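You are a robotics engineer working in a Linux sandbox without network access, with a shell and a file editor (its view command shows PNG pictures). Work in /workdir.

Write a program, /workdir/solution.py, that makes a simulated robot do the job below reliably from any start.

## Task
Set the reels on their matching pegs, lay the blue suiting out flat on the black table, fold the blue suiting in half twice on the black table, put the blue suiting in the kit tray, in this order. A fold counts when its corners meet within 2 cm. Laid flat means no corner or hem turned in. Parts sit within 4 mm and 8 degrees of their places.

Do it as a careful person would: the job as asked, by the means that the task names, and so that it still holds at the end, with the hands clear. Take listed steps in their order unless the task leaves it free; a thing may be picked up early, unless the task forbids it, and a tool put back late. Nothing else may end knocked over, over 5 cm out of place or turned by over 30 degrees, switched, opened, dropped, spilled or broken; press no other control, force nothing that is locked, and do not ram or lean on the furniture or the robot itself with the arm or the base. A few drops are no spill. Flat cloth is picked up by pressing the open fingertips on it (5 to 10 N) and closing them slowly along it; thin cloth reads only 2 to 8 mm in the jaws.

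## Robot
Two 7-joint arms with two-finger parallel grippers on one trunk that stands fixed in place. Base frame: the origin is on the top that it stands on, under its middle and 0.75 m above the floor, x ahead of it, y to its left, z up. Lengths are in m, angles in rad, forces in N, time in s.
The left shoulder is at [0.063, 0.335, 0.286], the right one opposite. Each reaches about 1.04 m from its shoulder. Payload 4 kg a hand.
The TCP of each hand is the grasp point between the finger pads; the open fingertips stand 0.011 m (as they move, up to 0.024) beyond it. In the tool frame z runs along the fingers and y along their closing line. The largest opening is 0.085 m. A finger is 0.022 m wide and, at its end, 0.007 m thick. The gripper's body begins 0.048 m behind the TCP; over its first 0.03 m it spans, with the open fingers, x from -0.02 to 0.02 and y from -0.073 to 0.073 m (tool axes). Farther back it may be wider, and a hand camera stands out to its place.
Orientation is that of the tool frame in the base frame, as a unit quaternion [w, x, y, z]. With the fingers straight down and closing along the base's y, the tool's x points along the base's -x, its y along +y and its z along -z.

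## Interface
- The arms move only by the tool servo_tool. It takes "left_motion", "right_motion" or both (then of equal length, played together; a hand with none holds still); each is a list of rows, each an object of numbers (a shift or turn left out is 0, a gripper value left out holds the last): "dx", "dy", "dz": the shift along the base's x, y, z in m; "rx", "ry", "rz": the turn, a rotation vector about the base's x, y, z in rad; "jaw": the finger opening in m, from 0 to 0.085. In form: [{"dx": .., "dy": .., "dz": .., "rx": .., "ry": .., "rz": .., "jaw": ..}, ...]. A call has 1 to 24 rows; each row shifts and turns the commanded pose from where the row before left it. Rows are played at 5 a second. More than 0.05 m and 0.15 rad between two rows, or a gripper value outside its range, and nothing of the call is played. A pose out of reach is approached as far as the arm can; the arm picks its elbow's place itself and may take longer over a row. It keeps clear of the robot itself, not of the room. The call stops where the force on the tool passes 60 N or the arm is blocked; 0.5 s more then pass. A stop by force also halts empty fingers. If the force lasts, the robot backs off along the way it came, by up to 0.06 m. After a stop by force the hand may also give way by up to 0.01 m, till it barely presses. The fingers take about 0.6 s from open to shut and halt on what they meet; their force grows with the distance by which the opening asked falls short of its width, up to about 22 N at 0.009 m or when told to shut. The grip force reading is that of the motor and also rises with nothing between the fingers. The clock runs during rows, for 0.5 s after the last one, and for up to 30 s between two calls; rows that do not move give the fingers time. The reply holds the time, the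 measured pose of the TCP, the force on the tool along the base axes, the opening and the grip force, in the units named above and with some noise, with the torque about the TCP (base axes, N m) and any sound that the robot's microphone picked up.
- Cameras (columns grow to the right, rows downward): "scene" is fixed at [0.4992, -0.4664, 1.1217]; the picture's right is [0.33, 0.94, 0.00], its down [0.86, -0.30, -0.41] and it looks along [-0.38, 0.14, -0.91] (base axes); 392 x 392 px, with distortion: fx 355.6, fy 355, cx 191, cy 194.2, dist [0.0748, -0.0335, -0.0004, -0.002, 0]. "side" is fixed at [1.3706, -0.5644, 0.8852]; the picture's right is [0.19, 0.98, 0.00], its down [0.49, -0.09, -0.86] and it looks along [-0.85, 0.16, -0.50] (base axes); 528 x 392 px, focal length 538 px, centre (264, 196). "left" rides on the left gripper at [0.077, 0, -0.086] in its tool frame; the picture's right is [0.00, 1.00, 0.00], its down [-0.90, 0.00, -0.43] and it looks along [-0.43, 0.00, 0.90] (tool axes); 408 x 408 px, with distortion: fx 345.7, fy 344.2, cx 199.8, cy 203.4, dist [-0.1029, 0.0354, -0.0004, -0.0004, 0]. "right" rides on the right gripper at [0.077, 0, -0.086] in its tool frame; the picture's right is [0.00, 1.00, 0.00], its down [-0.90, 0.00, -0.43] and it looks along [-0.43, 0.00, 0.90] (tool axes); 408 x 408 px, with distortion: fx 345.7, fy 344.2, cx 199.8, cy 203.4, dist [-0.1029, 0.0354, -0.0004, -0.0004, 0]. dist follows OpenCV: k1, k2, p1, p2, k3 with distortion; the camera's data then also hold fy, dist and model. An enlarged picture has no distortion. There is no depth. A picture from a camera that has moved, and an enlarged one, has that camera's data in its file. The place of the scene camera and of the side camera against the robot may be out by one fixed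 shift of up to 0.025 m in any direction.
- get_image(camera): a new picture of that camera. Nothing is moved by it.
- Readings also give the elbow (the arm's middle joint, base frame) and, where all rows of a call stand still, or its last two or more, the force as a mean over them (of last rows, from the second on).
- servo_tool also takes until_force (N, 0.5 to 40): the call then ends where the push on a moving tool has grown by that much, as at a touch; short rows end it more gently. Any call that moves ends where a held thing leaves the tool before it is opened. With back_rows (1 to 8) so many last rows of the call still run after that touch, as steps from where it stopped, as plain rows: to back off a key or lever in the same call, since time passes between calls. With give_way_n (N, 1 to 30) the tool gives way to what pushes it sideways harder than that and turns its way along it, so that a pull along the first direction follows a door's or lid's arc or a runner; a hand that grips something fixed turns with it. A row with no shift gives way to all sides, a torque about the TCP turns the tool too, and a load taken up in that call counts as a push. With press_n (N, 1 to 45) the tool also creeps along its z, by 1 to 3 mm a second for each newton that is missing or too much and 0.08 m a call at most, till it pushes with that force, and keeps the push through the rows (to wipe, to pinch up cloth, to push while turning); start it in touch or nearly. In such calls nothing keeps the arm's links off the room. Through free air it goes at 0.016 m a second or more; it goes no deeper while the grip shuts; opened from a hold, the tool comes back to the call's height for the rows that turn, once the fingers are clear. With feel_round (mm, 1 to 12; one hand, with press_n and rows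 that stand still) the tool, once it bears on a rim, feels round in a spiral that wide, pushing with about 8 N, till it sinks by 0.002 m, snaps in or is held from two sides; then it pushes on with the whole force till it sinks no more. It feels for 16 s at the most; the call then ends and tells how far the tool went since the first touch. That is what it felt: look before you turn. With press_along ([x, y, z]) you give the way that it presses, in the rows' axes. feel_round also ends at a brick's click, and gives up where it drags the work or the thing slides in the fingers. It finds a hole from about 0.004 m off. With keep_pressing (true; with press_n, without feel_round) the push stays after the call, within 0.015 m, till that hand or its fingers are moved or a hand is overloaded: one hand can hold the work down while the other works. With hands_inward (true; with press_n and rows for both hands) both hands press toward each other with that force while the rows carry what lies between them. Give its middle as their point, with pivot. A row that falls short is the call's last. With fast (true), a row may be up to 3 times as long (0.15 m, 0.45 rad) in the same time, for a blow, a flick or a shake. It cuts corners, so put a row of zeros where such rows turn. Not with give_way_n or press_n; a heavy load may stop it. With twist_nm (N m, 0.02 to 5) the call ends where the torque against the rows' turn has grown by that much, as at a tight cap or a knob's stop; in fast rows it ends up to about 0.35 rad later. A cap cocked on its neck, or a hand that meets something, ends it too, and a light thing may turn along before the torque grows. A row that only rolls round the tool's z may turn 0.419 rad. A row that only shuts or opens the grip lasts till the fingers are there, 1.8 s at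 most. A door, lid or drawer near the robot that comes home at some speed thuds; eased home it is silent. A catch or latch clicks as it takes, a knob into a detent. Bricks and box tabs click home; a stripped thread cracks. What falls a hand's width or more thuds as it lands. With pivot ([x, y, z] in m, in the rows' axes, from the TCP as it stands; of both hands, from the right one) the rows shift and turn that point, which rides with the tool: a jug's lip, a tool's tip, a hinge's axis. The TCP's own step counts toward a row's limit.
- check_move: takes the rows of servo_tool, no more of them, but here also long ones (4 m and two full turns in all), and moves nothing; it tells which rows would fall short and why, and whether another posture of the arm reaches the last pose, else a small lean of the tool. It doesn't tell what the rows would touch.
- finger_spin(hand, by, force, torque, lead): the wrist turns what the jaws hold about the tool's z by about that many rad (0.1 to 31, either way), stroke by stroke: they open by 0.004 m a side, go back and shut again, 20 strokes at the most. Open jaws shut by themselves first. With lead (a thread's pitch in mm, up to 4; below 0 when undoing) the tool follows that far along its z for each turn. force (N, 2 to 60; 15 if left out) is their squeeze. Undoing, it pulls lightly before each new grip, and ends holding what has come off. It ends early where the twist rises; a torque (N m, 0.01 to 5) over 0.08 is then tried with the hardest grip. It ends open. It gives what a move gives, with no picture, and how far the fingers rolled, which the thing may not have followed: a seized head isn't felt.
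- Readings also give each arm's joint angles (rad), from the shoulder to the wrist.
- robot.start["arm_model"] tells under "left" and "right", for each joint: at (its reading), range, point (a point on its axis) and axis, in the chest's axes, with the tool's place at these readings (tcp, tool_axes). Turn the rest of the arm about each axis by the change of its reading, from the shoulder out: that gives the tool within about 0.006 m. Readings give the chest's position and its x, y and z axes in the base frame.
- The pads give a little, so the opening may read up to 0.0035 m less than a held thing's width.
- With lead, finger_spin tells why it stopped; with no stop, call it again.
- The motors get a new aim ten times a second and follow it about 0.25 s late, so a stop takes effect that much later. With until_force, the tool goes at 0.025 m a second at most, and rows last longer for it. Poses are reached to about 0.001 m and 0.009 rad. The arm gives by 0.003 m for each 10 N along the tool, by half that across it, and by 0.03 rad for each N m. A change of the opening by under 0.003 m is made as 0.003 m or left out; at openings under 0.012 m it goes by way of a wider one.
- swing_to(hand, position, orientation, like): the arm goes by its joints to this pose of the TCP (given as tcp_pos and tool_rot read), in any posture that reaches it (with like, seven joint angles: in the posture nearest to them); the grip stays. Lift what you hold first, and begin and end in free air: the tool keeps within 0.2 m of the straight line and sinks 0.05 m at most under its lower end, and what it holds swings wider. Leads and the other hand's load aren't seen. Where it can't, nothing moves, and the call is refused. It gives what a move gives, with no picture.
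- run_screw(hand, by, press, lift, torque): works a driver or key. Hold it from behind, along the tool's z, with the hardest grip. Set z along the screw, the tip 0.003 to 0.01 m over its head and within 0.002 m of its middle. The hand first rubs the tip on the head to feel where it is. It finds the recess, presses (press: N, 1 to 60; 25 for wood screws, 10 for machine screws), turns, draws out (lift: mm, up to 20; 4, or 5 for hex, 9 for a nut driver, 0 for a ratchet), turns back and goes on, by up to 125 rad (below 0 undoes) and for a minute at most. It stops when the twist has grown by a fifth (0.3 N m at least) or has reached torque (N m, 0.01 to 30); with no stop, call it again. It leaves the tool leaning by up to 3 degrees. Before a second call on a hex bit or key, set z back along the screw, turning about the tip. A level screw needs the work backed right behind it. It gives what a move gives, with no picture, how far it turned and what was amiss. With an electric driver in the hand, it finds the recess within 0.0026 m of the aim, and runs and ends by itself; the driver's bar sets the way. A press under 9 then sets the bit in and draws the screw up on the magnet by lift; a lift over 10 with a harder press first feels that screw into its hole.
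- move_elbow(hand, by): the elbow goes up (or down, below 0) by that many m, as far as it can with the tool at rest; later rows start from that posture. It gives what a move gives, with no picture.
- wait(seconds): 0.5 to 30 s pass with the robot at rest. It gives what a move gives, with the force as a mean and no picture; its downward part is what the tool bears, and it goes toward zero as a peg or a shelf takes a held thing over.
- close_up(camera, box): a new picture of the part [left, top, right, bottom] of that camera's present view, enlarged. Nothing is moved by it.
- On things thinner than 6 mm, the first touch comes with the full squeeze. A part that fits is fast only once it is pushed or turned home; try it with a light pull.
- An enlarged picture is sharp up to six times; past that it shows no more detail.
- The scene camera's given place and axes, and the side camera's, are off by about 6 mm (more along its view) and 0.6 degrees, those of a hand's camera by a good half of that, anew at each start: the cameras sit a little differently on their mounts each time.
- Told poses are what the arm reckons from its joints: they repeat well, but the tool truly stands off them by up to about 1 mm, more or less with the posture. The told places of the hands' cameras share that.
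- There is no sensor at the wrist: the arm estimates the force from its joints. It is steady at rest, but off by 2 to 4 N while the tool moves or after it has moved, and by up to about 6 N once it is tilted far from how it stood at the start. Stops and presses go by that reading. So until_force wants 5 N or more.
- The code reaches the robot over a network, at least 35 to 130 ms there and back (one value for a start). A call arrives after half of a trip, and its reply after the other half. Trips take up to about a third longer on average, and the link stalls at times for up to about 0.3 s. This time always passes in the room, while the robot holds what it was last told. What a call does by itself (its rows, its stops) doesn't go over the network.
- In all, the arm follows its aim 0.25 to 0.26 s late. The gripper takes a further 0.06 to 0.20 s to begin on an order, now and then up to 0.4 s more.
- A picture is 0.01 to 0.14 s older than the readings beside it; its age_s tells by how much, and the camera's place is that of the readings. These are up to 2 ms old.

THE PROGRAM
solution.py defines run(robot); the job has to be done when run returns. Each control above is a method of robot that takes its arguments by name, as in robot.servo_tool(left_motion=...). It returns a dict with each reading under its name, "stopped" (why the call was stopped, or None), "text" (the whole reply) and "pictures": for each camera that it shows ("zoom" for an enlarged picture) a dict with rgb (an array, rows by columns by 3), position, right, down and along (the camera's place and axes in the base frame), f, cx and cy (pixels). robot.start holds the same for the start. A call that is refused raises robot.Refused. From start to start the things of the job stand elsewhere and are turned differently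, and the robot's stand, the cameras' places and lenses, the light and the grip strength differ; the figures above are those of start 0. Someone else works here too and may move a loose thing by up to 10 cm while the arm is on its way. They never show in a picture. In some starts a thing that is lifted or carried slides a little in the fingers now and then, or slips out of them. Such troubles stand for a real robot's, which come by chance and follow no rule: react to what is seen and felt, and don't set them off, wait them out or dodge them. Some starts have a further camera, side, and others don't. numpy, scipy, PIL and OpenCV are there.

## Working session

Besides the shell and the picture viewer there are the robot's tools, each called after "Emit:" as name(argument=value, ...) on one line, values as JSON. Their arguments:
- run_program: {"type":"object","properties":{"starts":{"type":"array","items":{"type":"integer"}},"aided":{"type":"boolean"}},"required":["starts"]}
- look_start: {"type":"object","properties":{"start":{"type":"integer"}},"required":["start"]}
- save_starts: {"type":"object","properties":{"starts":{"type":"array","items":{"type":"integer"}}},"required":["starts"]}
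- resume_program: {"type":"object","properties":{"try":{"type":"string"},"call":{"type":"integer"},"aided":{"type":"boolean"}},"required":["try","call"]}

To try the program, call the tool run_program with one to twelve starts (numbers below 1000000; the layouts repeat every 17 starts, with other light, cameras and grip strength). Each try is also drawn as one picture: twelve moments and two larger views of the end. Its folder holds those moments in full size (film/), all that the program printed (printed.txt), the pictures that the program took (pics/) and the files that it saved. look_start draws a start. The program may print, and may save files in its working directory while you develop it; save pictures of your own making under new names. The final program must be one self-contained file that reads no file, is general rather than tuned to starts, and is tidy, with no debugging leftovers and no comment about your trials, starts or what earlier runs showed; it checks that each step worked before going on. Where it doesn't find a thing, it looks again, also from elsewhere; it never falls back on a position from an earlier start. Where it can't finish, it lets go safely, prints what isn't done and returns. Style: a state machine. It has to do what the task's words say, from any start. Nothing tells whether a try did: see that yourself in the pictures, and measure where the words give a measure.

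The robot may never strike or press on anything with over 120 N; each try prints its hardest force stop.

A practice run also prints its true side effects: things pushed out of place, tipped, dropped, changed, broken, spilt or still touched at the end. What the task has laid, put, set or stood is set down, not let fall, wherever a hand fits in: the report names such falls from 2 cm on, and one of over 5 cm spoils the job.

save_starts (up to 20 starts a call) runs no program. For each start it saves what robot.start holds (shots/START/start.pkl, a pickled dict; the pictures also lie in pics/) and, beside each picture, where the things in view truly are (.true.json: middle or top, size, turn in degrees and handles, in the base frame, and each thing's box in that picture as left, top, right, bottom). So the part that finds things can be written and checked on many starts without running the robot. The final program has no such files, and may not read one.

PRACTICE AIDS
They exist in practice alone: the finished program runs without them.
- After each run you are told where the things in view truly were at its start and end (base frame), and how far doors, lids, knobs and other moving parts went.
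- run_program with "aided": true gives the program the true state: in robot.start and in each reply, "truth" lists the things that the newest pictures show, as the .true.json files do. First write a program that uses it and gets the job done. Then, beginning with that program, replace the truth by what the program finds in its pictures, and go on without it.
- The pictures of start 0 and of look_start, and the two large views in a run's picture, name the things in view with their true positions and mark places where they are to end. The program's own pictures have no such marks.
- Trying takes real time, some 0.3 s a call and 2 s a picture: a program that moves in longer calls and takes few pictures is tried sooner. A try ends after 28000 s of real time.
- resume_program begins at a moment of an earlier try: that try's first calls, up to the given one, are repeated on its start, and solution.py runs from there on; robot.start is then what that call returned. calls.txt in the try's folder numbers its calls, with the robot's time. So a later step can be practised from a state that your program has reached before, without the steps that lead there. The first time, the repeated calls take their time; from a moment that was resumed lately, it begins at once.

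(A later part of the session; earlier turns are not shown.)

```bash
cd /workdir && cat src/70_flat.py src/90_job.py; cat dev/hook.py dev/x3.py dev/x13.py dev/x15.py dev/b.sh
```

```text
# ---------------------------------------------------------------- laying the cloth flat

SIDE = 0.297  # of the square cloth
PINCH = 0.044  # the opening with which cloth is pinched up
LOOK_HEIGHT = 0.52
LOOKOUTS = [(0.18, -0.70), (0.05, -0.82), (0.24, -0.5), (0.24, -0.1), (0.24, 0.12), (-0.15, -0.7)]
LEFT_WAIT = pose((0.40, -0.27), 0.2, deg(85), deg(35))
LEFT_LINE = -0.485  # the y along which the left hand lays the cloth


class Table:
    """The front edge and the right end of the table, as far as they have been seen."""

    def __init__(self):
        self.fronts, self.ends = [], []

    def note(self, view):
        for found, edge in ((self.fronts, table_edge(view, 0, 0.3, 0.46)), (self.ends, table_edge(view, 1, -1.1, -0.82))):
            found += [] if edge is None else [edge]

    @property
    def edge(self):
        if not self.fronts:
            raise Trouble("the table's edge doesn't show")
        return np.median(self.fronts)

    @property
    def front(self):
        """As far as the table is sure to reach."""
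        return self.edge - 0.006

    def margin(self, points):
        """How far inside the edges points lie."""
        end = np.median(self.ends) + 0.006 if self.ends else -np.inf
        return np.minimum(self.front - points[..., 0], points[..., 1] - end)


def pinch_spot(cloth, table, tip, yaw):
    """The place nearest to a tip at which both open fingertips stand on the cloth, or None."""
    ticks = np.arange(-0.07, 0.071, 0.002)
    spots = tip + np.stack(np.meshgrid(ticks, ticks), -1).reshape(-1, 2)
    feet = spots + np.array([[(PINCH / 2 + 0.003) * a * left_of(heading(yaw)) + 0.013 * b * heading(yaw)] for a in (-1, 1) for b in (-1, 1)])
    off_cloth = np.maximum(0.005 - cloth.inset(feet), 0).mean(0)
    cost = np.linalg.norm(spots - tip, axis=1) + 6 * off_cloth + (table.margin(feet).min(0) < 0.006)
    return spots[cost.argmin()] if cost.min() < 0.075 else None


def rear_spot(cloth):
    """Where two open fingers stand just inside the middle of the cloth's rear side."""
    rears = [cloth.outline[np.abs(cloth.outline[:, 1] - cloth.centre[1] - side) < 0.005, 0].min(initial=cloth.centre[0]) for side in (-0.035, 0.035)]
    return np.array([max(rears) + 0.024, cloth.centre[1]])


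class Pair:
    """Two tips of the outline by which the hands could spread the cloth, and how much they promise."""

    def __init__(self, cloth, table, i, j):
        self.tips = cloth.outline[[i, j]]
        self.span = np.linalg.norm(self.tips[0] - self.tips[1])
        self.yaw = bearing(self.tips[0] - self.tips[1])
        arc = min(cloth.arc(i, j), cloth.arc(j, i), key=len)
        line = cloth.outline[arc]
        free = table.margin(line) > 0.004
        self.hem = max(np.maximum(way * cloth.hem[arc] * free, 0).mean() for way in (-1, 1))
        self.corners = cloth.corner[[i, j]] * (table.margin(self.tips) > 0.004)
        bulge = np.abs((line - self.tips[0]) @ left_of(heading(self.yaw))).max()
        hem_length = min(self.hem * len(arc) * SPACING, SIDE) * ramp(bulge, 0.09, 0.03)
        self.score = hem_length + 0.05 * self.corners.sum() + 0.5 * min(self.span, SIDE) - 0.5 * bulge - 4 * max(self.span - SIDE - 0.02, 0)
        self.whole = self.corners.min() > 0.5 and self.hem > 0.75 and abs(self.span - SIDE) < 0.03


class FlatStates:
    """Both hands spread the cloth, again and again by the best pair of tips, till it lies flat."""

    def view_cloth(self, spot, size=0.52, yaw=0.0):
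        """The cloth as the right hand's camera sees it from over a spot, or None."""
        rig = self.rig
        eye = np.array([min(spot[0], 0.25), spot[1]])
        rig.travel({"right": rig.camera_pose(eye, LOOK_HEIGHT, yaw)}, height=0.2, jaw=0.085, strict=False)
        rig.untwist("right")
        view = TopView(rig.close_up("right", [*spot, 0.0], size), spot, size + 0.06)
        self.table.note(view)
        mask = cloth_mask(view)
        return None if mask is None else Cloth(view, mask)

    def see_cloth(self, size=0.5):
        rig = self.rig
        if np.linalg.norm((rig.pose("left") - LEFT_WAIT)[:3]) > 0.01:
            rig.travel({"left": LEFT_WAIT}, height=0.15, jaw=PINCH, strict=False)
        for spot in [self.cloth_at] + LOOKOUTS:
            for _ in range(3):
                cloth = self.view_cloth(spot, size, 0.0 if spot[1] < -0.4 else deg(100))
                size = 0.56
                if cloth is None:
                    break
                self.cloth_at = spot = cloth.centre
                if not cloth.cut_off:
                    return cloth
        raise Trouble("the suiting doesn't show")

    def base_clearance(self, spot, yaw):
        """How far from the right arm's base a hand passes that leans from a spot toward yaw."""
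        return (self.rig.base["right"] - spot) @ left_of(heading(yaw))

    def left_leans(self, spot, wanted):
        """(yaw, tilt), the best first, with which the left hand gets to a spot past the right arm's base.

        The less it leans, the better it pinches."""
        rig, leans = self.rig, []
        for tilt in np.radians([22, 30, 38, 46]):
            for yaw in np.radians(np.arange(50, 131, 8)):
                wrist = np.r_[spot, 0.03] - HAND_LENGTH * tool_axes(pose(spot, 0, yaw, tilt))[:, 2]
                if np.linalg.norm(wrist - rig.shoulder["left"]) < ARM_LENGTH - 0.005 and self.base_clearance(spot, yaw) > 0.112:
                    leans.append((yaw, tilt))
        return sorted(leans, key=lambda lean: abs(lean[0] - wanted) + 1.5 * lean[1])

    def holds_for(self, cloth, pair):
        """{hand: pose} for pinching a pair of tips, or None if the hands don't get there."""
        right = pinch_spot(cloth, self.table, pair.tips[1], pair.yaw)
        near = pinch_spot(cloth, self.table, pair.tips[0], deg(90))
        if right is None or near is None or np.linalg.norm(right - self.rig.base["right"]) < 0.24:
            return None
        for yaw, tilt in self.left_leans(near, pair.yaw)[:6]:
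            left = pinch_spot(cloth, self.table, pair.tips[0], yaw)
            if left is not None and np.linalg.norm(left - right) > 0.11:
                holds = {"left": pose(left, 0.025, yaw, tilt), "right": pose(right, 0.025, pair.yaw)}
                if self.rig.reaches({h: [p + UP, p] for h, p in holds.items()}, PINCH):
                    return holds
        return None

    def judge_spread(self):
        """Looks at the cloth and chooses what brings it nearer to lying flat."""
        self.fallback = self.judge_spread
        self.cloth = cloth = self.see_cloth()
        note('cloth', cloth=cloth)
        corners = cloth.quad()
        sides, faults = sides_of(corners), shape_faults(cloth, corners)
        say('  quad', r3(sides), r3(faults), 'area', r3(cloth.area / SIDE ** 2, 3), 'margin', r3(self.table.margin(cloth.outline).min()))
        hangs_over = self.table.margin(cloth.outline).min() < -0.003
        if faults[0] < 0.012 and faults[1] < 0.009 and not hangs_over and sides.min() > 0.281 and cloth.area > 0.94 * SIDE ** 2:
            say('  FLAT')
            self.done = 2
            return self.gauge_camera
        pairs = [Pair(cloth, self.table, i, j) for i in cloth.tips for j in cloth.tips if i != j]
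        if self.pair and self.pair.whole and cloth.area > 0.85 * SIDE ** 2:  # a fault that hanging leaves has to be stretched out
            fault = min(rim_of(corners), key=lambda point: cloth.inset([point])[0])
            for pair in (p for p in pairs if clearance(p.tips, [fault]) < 0.05):
                pair.score, pair.whole = pair.score + 0.25, False
        pairs = sorted((p for p in pairs if p.span > 0.14 and deg(15) < p.yaw < deg(165)), key=lambda p: -p.score)
        promising = self.spreads == 0 or cloth.area > 0.38 * SIDE ** 2 and (self.spreads or 0) < 5
        for pair in pairs[:12] if promising else []:
            self.pair, self.holds = pair, self.holds_for(cloth, pair)
            if self.holds and pair.score > 0.03:
                say('  pair', 'score', r3(pair.score), 'hem', r3(pair.hem, 2), r3(pair.corners, 1), pair.whole, 'best', r3(pairs[0].score), 'left', r3(self.holds['left'][:2]), r3(np.degrees(self.holds['left'][3:5]), 0))
                note('holds', holds=self.holds)
                return self.spread
        return self.pull_open

    def pull_open(self):
        """The right hand lifts the best corner and draws it to where the left hand can join in."""
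        rig, cloth, self.spreads, self.pair = self.rig, self.cloth, 0, None
        tip = cloth.outline[max(cloth.tips, key=lambda i: cloth.corner[i] + 3 * np.linalg.norm(cloth.outline[i] - cloth.centre))]
        near = cloth.outline[np.linalg.norm(cloth.outline - tip, axis=1) < 0.05]
        start, end = np.array([0.06, -0.84]), np.array([self.table.front - 0.075, LEFT_LINE + 0.035])
        outward = bearing(tip - near.mean(0))
        turn = nearest_turn(bearing(end - start) - outward, 0.0)
        yaw = nearest_turn(outward + math.pi / 2, deg(80) - turn / 2, math.pi)
        spot = pinch_spot(cloth, self.table, tip, yaw)
        if spot is None:
            spot = cloth.view.points(np.unravel_index(cloth.depth.argmax(), cloth.depth.shape))
        note('holds', holds={'right': pose(spot, 0, yaw)})
        say('  pull', rig.pinch({"right": pose(spot, 0.025, yaw)}, PINCH))
        rig.move({"right": [pose((spot + cloth.centre) / 2, 0.12, yaw), pose(start, 0.22, yaw + turn)]}, step=0.04)
        rig.move({"right": [pose(start + 0.9 * (end - start), 0.05, yaw + turn), pose(end, 0.033, yaw + turn)]}, step=0.03)
        rig.let_go(["right"], 0.012 * unit(end - start))
        self.cloth_at = end + 0.4 * (start - end)
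        return self.judge_spread

    def spread(self):
        """Lifts the cloth by two tips, draws it taut and lays it toward the table's front edge.

        Held corners would curl under on the table, so they are let go just at the edge."""
        rig, pair = self.rig, self.pair
        self.spreads = (self.spreads or 0) + 1
        gaps = rig.pinch(self.holds, PINCH)
        span = np.linalg.norm(self.holds["left"][:2] - self.holds["right"][:2])
        whole = pair.whole and max(gaps) < 0.0028

        def way(*stations):
            return {"left": [pose((x, LEFT_LINE), z, np.interp(x, [0.13, 0.28], [deg(64), deg(88)]), deg(45)) for x, z in stations],
                    "right": [pose((x, LEFT_LINE - span), z, deg(90)) for x, z in stations]}

        span = span + (SIDE - 0.009 - pair.span if whole else -0.005)
        rig.move(way((0.2, 0.2), (0.17, 0.33)), step=0.035)
        for _ in range(0 if whole else 2):
            taut = rig.shift(["right"], [0, -0.072, 0], rows=24, until_force=5)
            span = rig.pose("left")[1] - rig.pose("right")[1] - 0.008 * taut
            if taut:
                break
        say('  spread', r3(gaps, 4), 'span', r3(span), whole, 't', rig.now['time'])
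        rig.move(way((0.13, 0.33), (0.13, 0.3)), step=0.02)
        reach = self.table.front + 0.018 + 0.03  # x + z stays the same, so the cloth is neither dragged nor pleated
        rig.move(way((0.13, 0.285), (0.145, reach - 0.145), (0.28, reach - 0.28), (reach - 0.03, 0.03)), step=0.02)
        rig.let_go(["right"], (0.0, 0.0))
        self.cloth_at = np.array([0.24, LEFT_LINE - SIDE / 2 + 0.02])
        return self.draw_back

    def draw_back(self):
        """The right hand pins the cloth before the left lets go, so it can't slide off, and draws it back."""
        rig = self.rig
        cloth = self.view_cloth(self.cloth_at)
        if cloth is not None: note('cloth', cloth=cloth)
        if cloth is None or cloth.area < 0.3 * SIDE ** 2:
            raise Trouble("too little of the suiting lies on the table")
        start = rear_spot(cloth)
        rear = [i for i in cloth.tips if cloth.corner[i] > 0.5 and cloth.outline[i, 0] < start[0] + 0.02]
        square = len(rear) == 2 and np.ptp(cloth.outline[rear, 1]) > SIDE - 0.02
        if square:
            by = np.array([self.table.front - 0.01 - SIDE, LEFT_LINE + 0.02]) - cloth.outline[rear].max(0)
        else:
            by = np.array([min(self.table.front - SIDE + 0.005 - cloth.outline[:, 0].min(), -0.03), 0.0])
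        say('  back', square, r3(by))
        rig.pin({"right": pose(start, 0, 0.0)}, 0.07)
        rig.shift(HANDS, [0.035, 0, 0], rows=3)
        rig.let_go(["left"], (0.0, 0.0))
        rig.slide({"right": by - [0.035, 0]})
        rig.rise(["right"], 0.08)
        self.cloth_at = cloth.centre + by
        return self.judge_spread

    def draw_in(self):
        """Draws cloth that stands over the table's edge back onto the table."""
        rig, cloth = self.rig, self.cloth
        by = np.array([self.table.edge - 0.016 - cloth.outline[:, 0].max(), 0.0])
        rig.pin({"right": pose(rear_spot(cloth), 0, 0.0)}, 0.07)
        rig.slide({"right": by})
        rig.rise(["right"], 0.08)
        self.cloth_at = cloth.centre + by
        return self.fallback


# ---------------------------------------------------------------- the job

STEPS = ["set the reels on their pegs", "lay the suiting flat", "fold it twice", "put it in the tray"]
MOST_VISITS = 30  # of any one state
TIME_LIMIT = 3000.0


class Job(ReelStates, FlatStates, FoldStates, StowStates):
    """Each state is a method that does one step, checks it and returns the next state."""

    def __init__(self, robot):
        self.rig, self.visits = Rig(robot), Counter()
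        self.done = 0  # how many of the steps hold
        self.fallback = self.locate_tray  # where to go on from after trouble
        self.tray = self.discs = self.held = None
        self.reels = {}
        self.table, self.cloth_at = Table(), LOOKOUTS[0]
        self.cloth = self.pair = self.holds = self.corners = self.hem = self.places = None
        self.spreads = None  # since the cloth was last pulled open

    def run(self):
        state = self.fallback
        while state is not None:
            self.visits[state.__name__] += 1
            if self.visits[state.__name__] > MOST_VISITS or self.rig.now["time"] > TIME_LIMIT:
                break
            try:
                state = state()
            except Trouble as trouble:
                print(f"{state.__name__}: {trouble}")
                state = self.recover
        print("not done: " + "; ".join(STEPS[self.done:]) if STEPS[self.done:] else "done")

    def recover(self):
        rig = self.rig
        if self.held:
            self.put_reel_back()
        holding = [h for h in HANDS if ONE_PLY < rig.gap(h) < 0.012]
        if holding and max(rig.pose(h)[2] - 0.06 + (rig.pose(h)[0] > 0.34) for h in holding) > 0:
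            ways = {"left": [(0.17, -0.52, 0.28), (0.29, -0.44, 0.035)], "right": [(0.08, -0.8, 0.28), (0.28, -0.66, 0.035)]}
            rig.move({h: [np.r_[p, rig.pose(h)[3:]] for p in [(*rig.pose(h)[:2], 0.28), *ways[h]]] for h in holding}, step=0.03, strict=False)
        rig.play({h: [{"jaw": PINCH}] for h in HANDS})
        rig.rise(HANDS, 0.1)
        return self.fallback

    def reels_done(self):
        self.done = max(self.done, 1)
        return self.take_packet if self.done == 3 else self.judge_spread


def run(robot):
    Job(robot).run()


# ---- dev hook
import pickle, time as _time
LOG, PICS, TRUTH, LENIENT = [], [], {}, False
def r3(v, n=3): return np.round(np.asarray(v, float), n).tolist()
def say(*a):
    LOG.append(' '.join(str(x) for x in a))
    open('log.txt', 'w').write('\n'.join(LOG) + '\n')
def dump(): pickle.dump(PICS, open('log.pkl', 'wb'))
_init, _call = Rig.__init__, Rig.call
def init(self, robot):
    if 'arm_model' not in robot.start:
        robot.start.update({k: v for k, v in robot.wait(seconds=0.5).items() if k != 'pictures'})
        robot.start['arm_model'] = {'left': {'point': [[0.06, 0.33, -0.1283], [0.0627, 0.3347, 0.0]]}, 'right': {'point': [[0.06, -0.33, -0.1283], [0.0569, -0.3344, 0.0]]}}
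        robot.start['pictures'] = {}
    self.ncalls = 0
    for t in robot.start.get('truth') or []: TRUTH[t['name'] + ('_top' if 'top' in t else '')] = t
    _init(self, robot)
def call(self, tool, **kw):
    self.ncalls += 1
    r = _call(self, tool, **kw)
    for t in r.get('truth') or []: TRUTH[t['name'] + ('_top' if 'top' in t else '')] = t
    if tool in ('get_image', 'close_up'):
        PICS.append(dict(cam=kw['camera'], pic=r['pictures'][kw['camera'] if tool == 'get_image' else 'zoom'], truth=r.get('truth'), tag=getattr(self, 'tag', ''), n=self.ncalls,
                         tcp={h: (self.now[h + '_tcp_pos'], self.now[h + '_tool_rot'], self.now[h + '_finger_gap']) for h in HANDS}))
    return r
Rig.__init__, Rig.call = init, call
def note(kind, **kw):
    if kind == 'cloth':
        c = kw['cloth']; t = TRUTH.get('blue suiting', {})
        say('look %d' % (len(PICS) - 1), 'open', t.get('lies_open'), 'top', t.get('top_z'), np.round(np.array(t.get('own_corners', [])) * 1000).astype(int).tolist())
        PICS[-1]['cloth'] = dict(outline=c.outline, hem=c.hem, corner=c.corner, tips=c.tips, centre=c.centre)
    else:
        PICS[-1].update(kw)
def truth(tag, quad=None):
    t = TRUTH.get('blue suiting')
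    if not t: return
    C = np.array(t['own_corners']) * 1000
    d = np.linalg.norm(C[:, None] - C[None], axis=-1)
    extra = ''
    if tag == 'flat':
        m = C[:, :2].mean(0); truth.order = [int(np.argmin(np.linalg.norm(C[:, :2] - q * 1000, axis=1))) for q in quad]
        extra = 'seen-true %s' % np.round(quad * 1000 - C[truth.order, :2]).astype(int).tolist()
    C = C[getattr(truth, 'order', [0, 1, 2, 3])]
    if tag in ('strip', 'laid', 'hang', 'left'): extra = 'R %s L %s' % ((C[1] - C[0]).round().astype(int).tolist(), (C[2] - C[3]).round().astype(int).tolist())
    if d.max() < 90: extra = 'rel %s max %d' % ((C - C.mean(0)).round().astype(int).tolist(), d.max())
    say('   T', tag, C.round().astype(int).tolist(), 'open', t.get('lies_open'), 'top', t.get('top_z'), extra)
def study(job):
    """extra looks at the open corner of a packet"""
    rig = job.rig
    if job.cloth is None: return
    c = squared_up(job.cloth.quad())
    yaw = rig.pose('right')[3]
    try:
        rig.tag = 'study'
        rig.close_up('right', [*c[1], 0.004], 0.16)
        rig.travel({'right': pose(c[1] + [0.05, -0.03], 0.15, deg(160), 0.0)}, height=0.15, strict=False)
        rig.close_up('right', [*c[1], 0.004], 0.12)
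    except Trouble as t: say('study', t)
    rig.tag = ''
def run(robot):
    global TIME_LIMIT, LOOKOUTS
    TIME_LIMIT = 520; LOOKOUTS = LOOKOUTS[:4]
    job = Job(robot)
    try: job.run()
    finally:
        say(dict(job.visits), job.rig.now['time'])
        dump()
def run(robot):
    global TIME_LIMIT, LOOKOUTS
    TIME_LIMIT = 380; LOOKOUTS = LOOKOUTS[:2]
    job = Job(robot); job.fallback = job.judge_spread
    Job.recover = Job.survey_tray = Job.unfold = lambda self: None
    try: job.run()
    finally:
        say(dict(job.visits), job.rig.now['time'], job.rig.now['text'][:100])
        dump()
def run(robot):
    job = Job(robot); rig = job.rig; job.table.fronts = [0.3796] * 9
    def true(): 
        C = np.array(TRUTH['blue suiting']['own_corners']); say('   T', (C * 1000).round().astype(int).tolist(), TRUTH['blue suiting']['top_z'], rig.now['right_ft_force'], rig.now['right_ft_torque'], rig.gap('right'), r3(rig.pose('right')), rig.now['time'])
    try:
        c0, c1 = np.array([0.298, -0.5625]), np.array([0.205, -0.525])
        rig.travel({'left': pose((0.45, -0.38), 0.2, deg(60), deg(35))}, strict=False)
        arm = 0.128
        start, end = c0 - arm * heading(deg(90)), c1 - arm * heading(0)
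        rig.pin({"right": pose(start, 0, deg(90), deg(25))}, 0.085); true()
        arc = np.exp(-1j * deg(30) * np.arange(3)); D = complex(*(end - start)) * arc / arc.sum()
        for d in D:
            rig.slide({'right': [d.real, d.imag]}, deg(-30)); true()
            rig.tag = 't'; rig.picture('left'); rig.picture('right'); rig.tag = ''
        rig.rise(['right'], 0.08); true()
        job.cloth_at = c1
        cloth = job.view_cloth(c1, 0.42); note('cloth', cloth=cloth); PICS[-1]['tag'] = 't'
        say(r3(sides_of(squared_up(cloth.sharp_corners()))))
    finally: dump()
#!/bin/bash
# usage: b.sh [extra files]  -> solution.py = src/* + extras
cd /workdir; cat src/*.py "$@" > solution.py; python -m py_compile solution.py && wc -l solution.py
```

```bash
cd /workdir && cat src/40_cloth_vision.py; cat src/60_reels.py
```

```text
# ---------------------------------------------------------------- seeing the cloth

SPACING = 0.002  # between the points of an outline


def blueness(rgb):
    return (rgb[..., 2] - rgb[..., 0]) / (rgb[..., 2] + rgb[..., 0] + 16.0)


def cloth_mask(view):
    """The cloth's silhouette, or None. Colour ratios keep shadows out of it."""
    blue = blueness(blur(view.rgb, 0.9))
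    smooth = blur(blue, 4)
    if view.seen.mean() < 0.1:
        return None
    ground, peak = np.percentile(smooth[view.seen], [35, 99])
    if peak - ground < 0.12:
        return None
    core = largest(opened((smooth > (ground + peak) / 2) & view.seen, 4))
    if core.sum() * view.step ** 2 < 0.004:
        return None
    around = grown(core, 25) & ~grown(core, 10) & view.seen
    ground = np.median(smooth[around]) if around.any() else ground
    level = ground + 0.45 * (np.percentile(blue[core], 60) - ground)
    mask = opened(closed((blue > level) & grown(core, 30) & view.seen, 3), 1)
    mask = ndimage.binary_fill_holes(largest(mask))
    # Chalk on the table shines through the cloth: bridge the bites that it takes out of the edge.
    red = cv2.medianBlur(view.rgb[..., 0].astype(np.uint8), 7)
    backdrop = cv2.morphologyEx(red, cv2.MORPH_OPEN, np.ones((81, 81), np.uint8))
    chalk = opened((red > 1.6 * backdrop.astype(float) + 12) & (blur(blue, 2) < level), 3)
    patches, count = ndimage.label(grown(chalk, 14))
    for k in range(1, count + 1):
        patch = patches == k
        if (patch & mask).sum() > 100 and patch.sum() * view.step ** 2 < 0.014:
            hull = cv2.convexHull(cv2.findNonZero((patch & mask).astype(np.uint8)))
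            mask = cv2.fillConvexPoly(mask.astype(np.uint8), hull, 1) > 0
    return ndimage.binary_fill_holes(mask)


class Cloth:
    """The cloth as seen from above: its outline (anticlockwise), and where that is hem or corner."""

    def __init__(self, view, mask):
        self.view, self.mask = view, mask
        self.area = mask.sum() * view.step ** 2
        self.centre = view.points(ndimage.center_of_mass(mask))
        self.cut_off = bool((mask & ~ndimage.binary_erosion(view.seen, iterations=4)).any())
        self.depth = (ndimage.distance_transform_edt(mask) - ndimage.distance_transform_edt(~mask)) * view.step
        self.outline = self.trace()
        self.stripes = self.stripe_field()
        self.hem, self.corner, self.tips = self.read_outline()

    def trace(self):
        contours, _ = cv2.findContours(self.mask.astype(np.uint8), cv2.RETR_EXTERNAL, cv2.CHAIN_APPROX_NONE)
        line = self.view.points(max(contours, key=len)[:, 0, ::-1])
        line = ndimage.gaussian_filter1d(line, 1.5, axis=0, mode="wrap")
        if cv2.contourArea(line.astype(np.float32), oriented=True) < 0:
            line = line[::-1]
        line = np.vstack([line, line[:1]])
        run = np.r_[0, np.cumsum(np.linalg.norm(np.diff(line, axis=0), axis=1))]
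        at = np.arange(0, run[-1], SPACING)
        return np.stack([np.interp(at, run, line[:, 0]), np.interp(at, run, line[:, 1])], 1)

    def stripe_field(self):
        """The stripes' direction as a complex number of twice its angle."""
        light = np.log(blur(self.view.rgb[..., :2].mean(-1), 0.8) + 8)
        gx, gy = np.gradient(light)
        square = -(gx + 1j * gy) ** 2 * (self.depth > 0.003)
        return (blur(square.real, 5) + 1j * blur(square.imag, 5)) / (blur(np.abs(square), 5) + 1e-9)

    def read_outline(self):
        """A hem runs along the stripes (+1) or straight across them (-1); two such meet squarely at a corner."""
        z = self.outline @ [1, 1j]
        along = np.roll(z, -5) - np.roll(z, 5)
        along /= np.abs(along) + 1e-9
        inside = z + 0.008j * along
        stripes = self.view.sample(self.stripes, np.stack([inside.real, inside.imag], 1))
        match = stripes * np.conj(along) ** 2
        match = ndimage.uniform_filter1d(match.real, 5, mode="wrap") + 1j * ndimage.uniform_filter1d(match.imag, 5, mode="wrap")
        skew = np.abs(np.angle(match ** 2)) / 4
        hem = ramp(skew, deg(20), deg(9)) * ramp(np.abs(match), 0.3, 0.6) * np.sign(match.real)
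        arms = ndimage.uniform_filter1d(hem, 17, mode="wrap")
        turn = np.angle((np.roll(z, -22) - np.roll(z, -6)) / (np.roll(z, 6) - np.roll(z, 22)))
        corner = np.sqrt(np.maximum(-np.roll(arms, 14) * np.roll(arms, -14), 0)) * ramp(np.abs(turn - math.pi / 2), deg(40), deg(15))
        bend = np.angle((np.roll(z, -10) - z) / (z - np.roll(z, 10)))
        tips = np.flatnonzero((bend == ndimage.maximum_filter1d(bend, 21, mode="wrap")) & (bend > deg(28)))
        return hem, ndimage.maximum_filter1d(corner, 7, mode="wrap"), tips

    def arc(self, i, j):
        """Indices of the outline from i on to j."""
        n = len(self.outline)
        return np.arange(i, i + (j - i) % n + 1) % n

    def inset(self, points):
        return self.view.sample(self.depth, points)

    def edge_line(self, a, b, first, last, reach):
        """(normal, offset) of the outline where it runs within reach of a-b, from first to last along it."""
        along = unit(b - a)
        s, off = (self.outline - a) @ along, (self.outline - a) @ left_of(along)
        near = (s > first) & (s < last) & (np.abs(off) < reach)
        if near.sum() >= 10:
            vx, vy, px, py = cv2.fitLine((self.outline[near] * 1000).astype(np.float32), cv2.DIST_L1, 0, 0.01, 0.01).ravel()
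            a, along = np.array([px, py]) / 1000.0, np.array([vx, vy], float)
        return left_of(along), left_of(along) @ a

    def quad(self):
        """Four corners, anticlockwise, where straight lines laid on the four sides meet."""
        corners = cv2.boxPoints(cv2.minAreaRect((self.outline * 1000).astype(np.float32))) / 1000.0
        corners = corners[np.argsort([bearing(c - corners.mean(0)) for c in corners])].astype(float)
        for reach in (0.03, 0.012, 0.006):
            lines = [self.edge_line(a, b, 0.015, np.linalg.norm(b - a) - 0.015, reach) for a, b in zip(corners, np.roll(corners, -1, 0))]
            corners = np.array([crossing(m, n) for m, n in zip(lines[-1:] + lines[:-1], lines)])
        return corners

    def sharp_corners(self):
        """The quad's corners, placed by the hems right beside them."""
        quad = self.quad()
        return np.array([crossing(*(self.edge_line(c, quad[(k + side) % 4], 0.008, 0.045, 0.014) for side in (-1, 1))) for k, c in enumerate(quad)])


def crossing(line, other):
    return np.linalg.lstsq([line[0], other[0]], [line[1], other[1]], rcond=None)[0]


def table_edge(view, axis, low, high):
    """Where, between low and high along x (axis 0) or y (1), the dark table ends; or None."""
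    light = np.log(blur(view.rgb, 1.0) + 12)
    valid = ndimage.binary_erosion(view.seen & (blueness(blur(view.rgb, 3)) < 0.22), iterations=3)
    change = np.linalg.norm(np.gradient(light, axis=axis), axis=-1) * valid
    strength = np.percentile(change, 80, axis=1 - axis)
    ticks = view.origin[axis] + np.arange(len(strength)) * view.step
    strength[(ticks < low) | (ticks > high)] = 0
    return ticks[np.argmax(strength)] if strength.max() > 0.07 else None


def hem_corner(picture, guess, side):
    """The front corner on one side (+1 is left) of the cloth, near a guess; or None."""
    view = TopView(picture, np.add(guess, [0.008, 0.0]), 0.09)
    blue = ndimage.grey_closing(blueness(blur(view.rgb, 0.7)), 5)
    if view.seen.mean() < 0.2:
        return None
    ground, peak = np.percentile(blue[view.seen], [20, 95])
    mask = largest(opened((blue > (ground + peak) / 2) & view.seen, 2))
    if peak - ground < 0.12 or mask.sum() < 250:
        return None
    out, aside = view.x[mask], view.y[mask] * side
    tip = np.argmax(out + aside)
    beside, behind = (np.abs(line - line[tip] + 0.012) < 0.006 for line in (aside, out))
    if not (beside.any() and behind.any()):
        return None
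    corner = np.array([out[beside].max(), side * aside[behind].max()])
    return corner if abs(corner[1] - guess[1]) < 0.035 else None


def sides_of(corners):
    return np.linalg.norm(np.roll(corners, -1, 0) - corners, axis=1)


def rim_of(corners):
    return np.concatenate([np.linspace(a, b, 40) for a, b in zip(corners, np.roll(corners, -1, 0))])


def shape_faults(cloth, corners):
    """How far the silhouette strays from four straight sides, and how far those are from square."""
    missing = -cloth.inset(rim_of(corners)).min()
    outside = max(((a - cloth.outline) @ left_of(unit(b - a))).max() for a, b in zip(corners, np.roll(corners, -1, 0)))
    diagonals = np.linalg.norm(corners[:2] - corners[2:], axis=1)
    return missing, outside, abs(diagonals[0] - diagonals[1])



# ---------------------------------------------------------------- the reels

REEL_GRIP = REEL_HEIGHT + 0.002  # the TCP stands this high over the foot of a reel that it holds
PEG_TIP = 0.04
REEL_HOLDS = [(180, 0), (210, 0), (210, -10), (240, -12), (150, 0), (210, -18), (120, 0), (90, 0)]  # yaw and tilt, degrees


def clearance(way, things):
    """How near a broken line comes to any of some places."""
    line = np.concatenate([np.linspace(a[:2], b[:2], 30) for a, b in zip(way, way[1:])])
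    return min((np.linalg.norm(line - t, axis=1).min() for t in things), default=1.0)


class ReelStates:
    """The left hand sets the reels on their pegs."""

    def locate_tray(self):
        rig = self.rig
        scene = rig.picture("scene")
        tray = find_tray(scene, [0.15, 0.0], 1.0) if self.visits["locate_tray"] == 1 else None
        for y in (0.0, -0.15, 0.15):
            if tray is None:
                rig.travel({"left": rig.camera_pose([0.22, y], 0.55, deg(20))}, height=0.2, strict=False)
                tray = find_tray(rig.picture("left"), [0.22, y], 0.7)
        if tray is None:
            raise Trouble("the tray doesn't show")
        self.tray = tray
        return self.survey_tray

    def survey_tray(self):
        """Looks at the tray from three sides, which also tells how the camera sits on the hand."""
        rig, pictures = self.rig, []
        self.fallback = self.locate_tray
        yaws = sorted(map(deg, (30, 120, 210)), key=lambda yaw: abs(yaw - rig.pose("left")[3]))
        for yaw, z in zip(yaws, (0.31, 0.27, 0.23)):
            rig.travel({"left": pose(self.tray.centre, z, yaw, 0.22)}, height=0.14, jaw=0.085, strict=False)
            pictures.append(rig.picture("left"))
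        survey = TraySurvey(pictures, self.tray.centre)
        rig.mount["left"] = rig.mount["left"] + survey.mount
        self.discs = survey.disc_tints if self.discs is None else self.discs
        self.tray, self.reels = survey.tray, survey.match(self.discs)
        self.fallback = self.survey_tray
        if len(self.reels) < PEG_COUNT:
            return self.stand_reel_up
        return self.take_reel if self.loose_reels() else self.reels_done

    def loose_reels(self):
        return [k for k, place in self.reels.items() if np.linalg.norm(place - self.tray.pegs[k]) > 0.004]

    def carry_way(self, k):
        """Where reel k goes: in at its peg from the side of the open floor, or aside if that peg is taken."""
        others = [place for j, place in self.reels.items() if j != k]
        peg = self.tray.pegs[k]
        way = [self.reels[k], peg - 0.045 * self.tray.out, peg]
        if clearance([peg, peg], others) < 0.03:
            way = [self.reels[k], self.free_spot(others)]
        return way, clearance(way, others) > 2 * REEL_RADIUS + 0.005

    def free_spot(self, others):
        spots = [self.tray.place(a, b) for a in (-0.03, 0.02, -0.08) for b in (0.0, -0.055, 0.055)]
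        return max(spots, key=lambda s: min(clearance([s, s], others), 0.09))

    def take_reel(self):
        rig = self.rig
        k = max(self.loose_reels(), key=lambda k: (len(self.carry_way(k)[0]), self.carry_way(k)[1], self.tray.local(self.reels[k])[0]))
        way, low = self.carry_way(k)
        floor = self.tray.floor_at(way[0])
        others = [place for j, place in self.reels.items() if j != k] + list(self.tray.pegs)
        for yaw, tilt in np.radians(REEL_HOLDS):
            fingers = [way[0] + 0.03 * left_of(heading(yaw)) * side for side in (-1, 1)]
            poses = [pose(way[0], z, yaw, tilt) for z in (0.13, floor + REEL_GRIP)] + [pose(way[-1], z, yaw, tilt) for z in (0.12, REEL_GRIP)]
            if min(clearance([f, f], [o for o in others if np.linalg.norm(o - way[0]) > 0.02]) for f in fingers) > 0.024 and rig.reaches({"left": poses}, 0.05):
                break
        else:
            raise Trouble("no hold reaches both the reel and its peg")
        rig.travel({"left": poses[0]}, height=0.13, jaw=0.052)
        seen = find_reels(rig.picture("left"), way[0], 0.06, floor + REEL_HEIGHT)
        if not seen or np.linalg.norm(seen[0] - way[0]) > 0.005:
            raise Trouble("the reel isn't where it was")
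        self.reels[k] = seen[0]
        grip = pose(seen[0], floor + REEL_GRIP, yaw, tilt)
        rig.move({"left": [grip + [0, 0, 0.035, 0, 0, 0]]})
        if rig.move({"left": [grip]}, until_force=10):
            raise Trouble("the fingers met something on the way down to the reel")
        rig.trim("left", grip)
        rig.play({"left": [{"jaw": 0.04}, {"jaw": 0.02}]})
        if abs(rig.gap("left") - 2 * REEL_RADIUS) > 0.006:
            raise Trouble("the jaws didn't shut on the reel")
        at = rig.pose("left")
        foot = np.r_[seen[0], floor] - at[:3]
        foot[:2] -= (foot[:2] @ left_of(heading(yaw))) * left_of(heading(yaw))  # the jaws centre it
        self.held = (k, grip, tool_axes(at).T @ foot, low)
        return self.set_reel

    def set_reel(self):
        rig = self.rig
        k, grip, foot, low = self.held
        way = self.carry_way(k)[0]

        def with_foot_at(xy, z, turned):
            return np.r_[np.r_[xy, z] - tool_axes(turned) @ foot, turned[3:]]

        height = (PEG_TIP if low else REEL_TOP) + 0.008
        rig.move({"left": [with_foot_at(p, height, grip) for p in way]}, step=0.025)
        picture = rig.picture("left")
        at = rig.pose("left")
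        top = at[:3] + tool_axes(at) @ foot + [0, 0, REEL_HEIGHT]
        seen = [s for s in find_reels(picture, top, 0.05, top[2], contrast=0.2) if np.linalg.norm(s - top[:2]) < 0.0045]
        if not seen and self.visits["put_reel_back"] < 3:
            raise Trouble("the reel has slid in the fingers")
        aim, across = way[-1], left_of(heading(at[3]))
        disc = fit_circle(picture, aim, DISC_RADIUS, TRAY_FLOOR, 0.003)
        say('in hand', k, [r3((s - top[:2]) * 1000, 1) for s in seen], 'disc', None if disc is None else r3((disc - way[-1]) * 1000, 1), 'gap', rig.gap('left'), 't', rig.now['time'])
        if seen and disc is not None:
            aim = (aim + disc) / 2 + across * (((disc - aim) / 2 - seen[0] + top[:2]) @ across)
        rig.trim("left", with_foot_at(aim, height, at))
        seat = with_foot_at(aim, TRAY_FLOOR + 0.001, at)
        rig.move({"left": [seat]}, step=0.01, until_force=6)
        if rig.pose("left")[2] - seat[2] > 0.015:
            rig.shift(["left"], [0, 0, 0.002])
            rig.play({"left": [{}]}, press_n=8, press_along=[0, 0, -1], feel_round=5)
            say('  felt', rig.now['text'][:300])
            rig.move({"left": [np.r_[rig.pose("left")[:2], seat[2:]]]}, step=0.01, until_force=8)
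        if rig.pose("left")[2] - seat[2] > 0.015:
            raise Trouble("the reel didn't go onto its peg")
        self.leave_reel()
        self.reels[k] = way[-1]
        return self.take_reel if self.loose_reels() else self.survey_tray

    def leave_reel(self):
        self.rig.play({"left": [{"jaw": 0.044}, {"dz": 0.03}, {"dz": 0.04}]})
        self.held = None

    def put_reel_back(self):
        rig, grip = self.rig, self.held[1]
        self.visits["put_reel_back"] += 1
        if rig.gap("left") > 0.028:
            rig.travel({"left": grip + [0, 0, 0.035, 0, 0, 0]}, height=0.13, step=0.025, strict=False)
            rig.move({"left": [grip]}, step=0.01, until_force=6, strict=False)
        self.leave_reel()

    def stand_reel_up(self):
        raise Trouble("a reel is missing")
```

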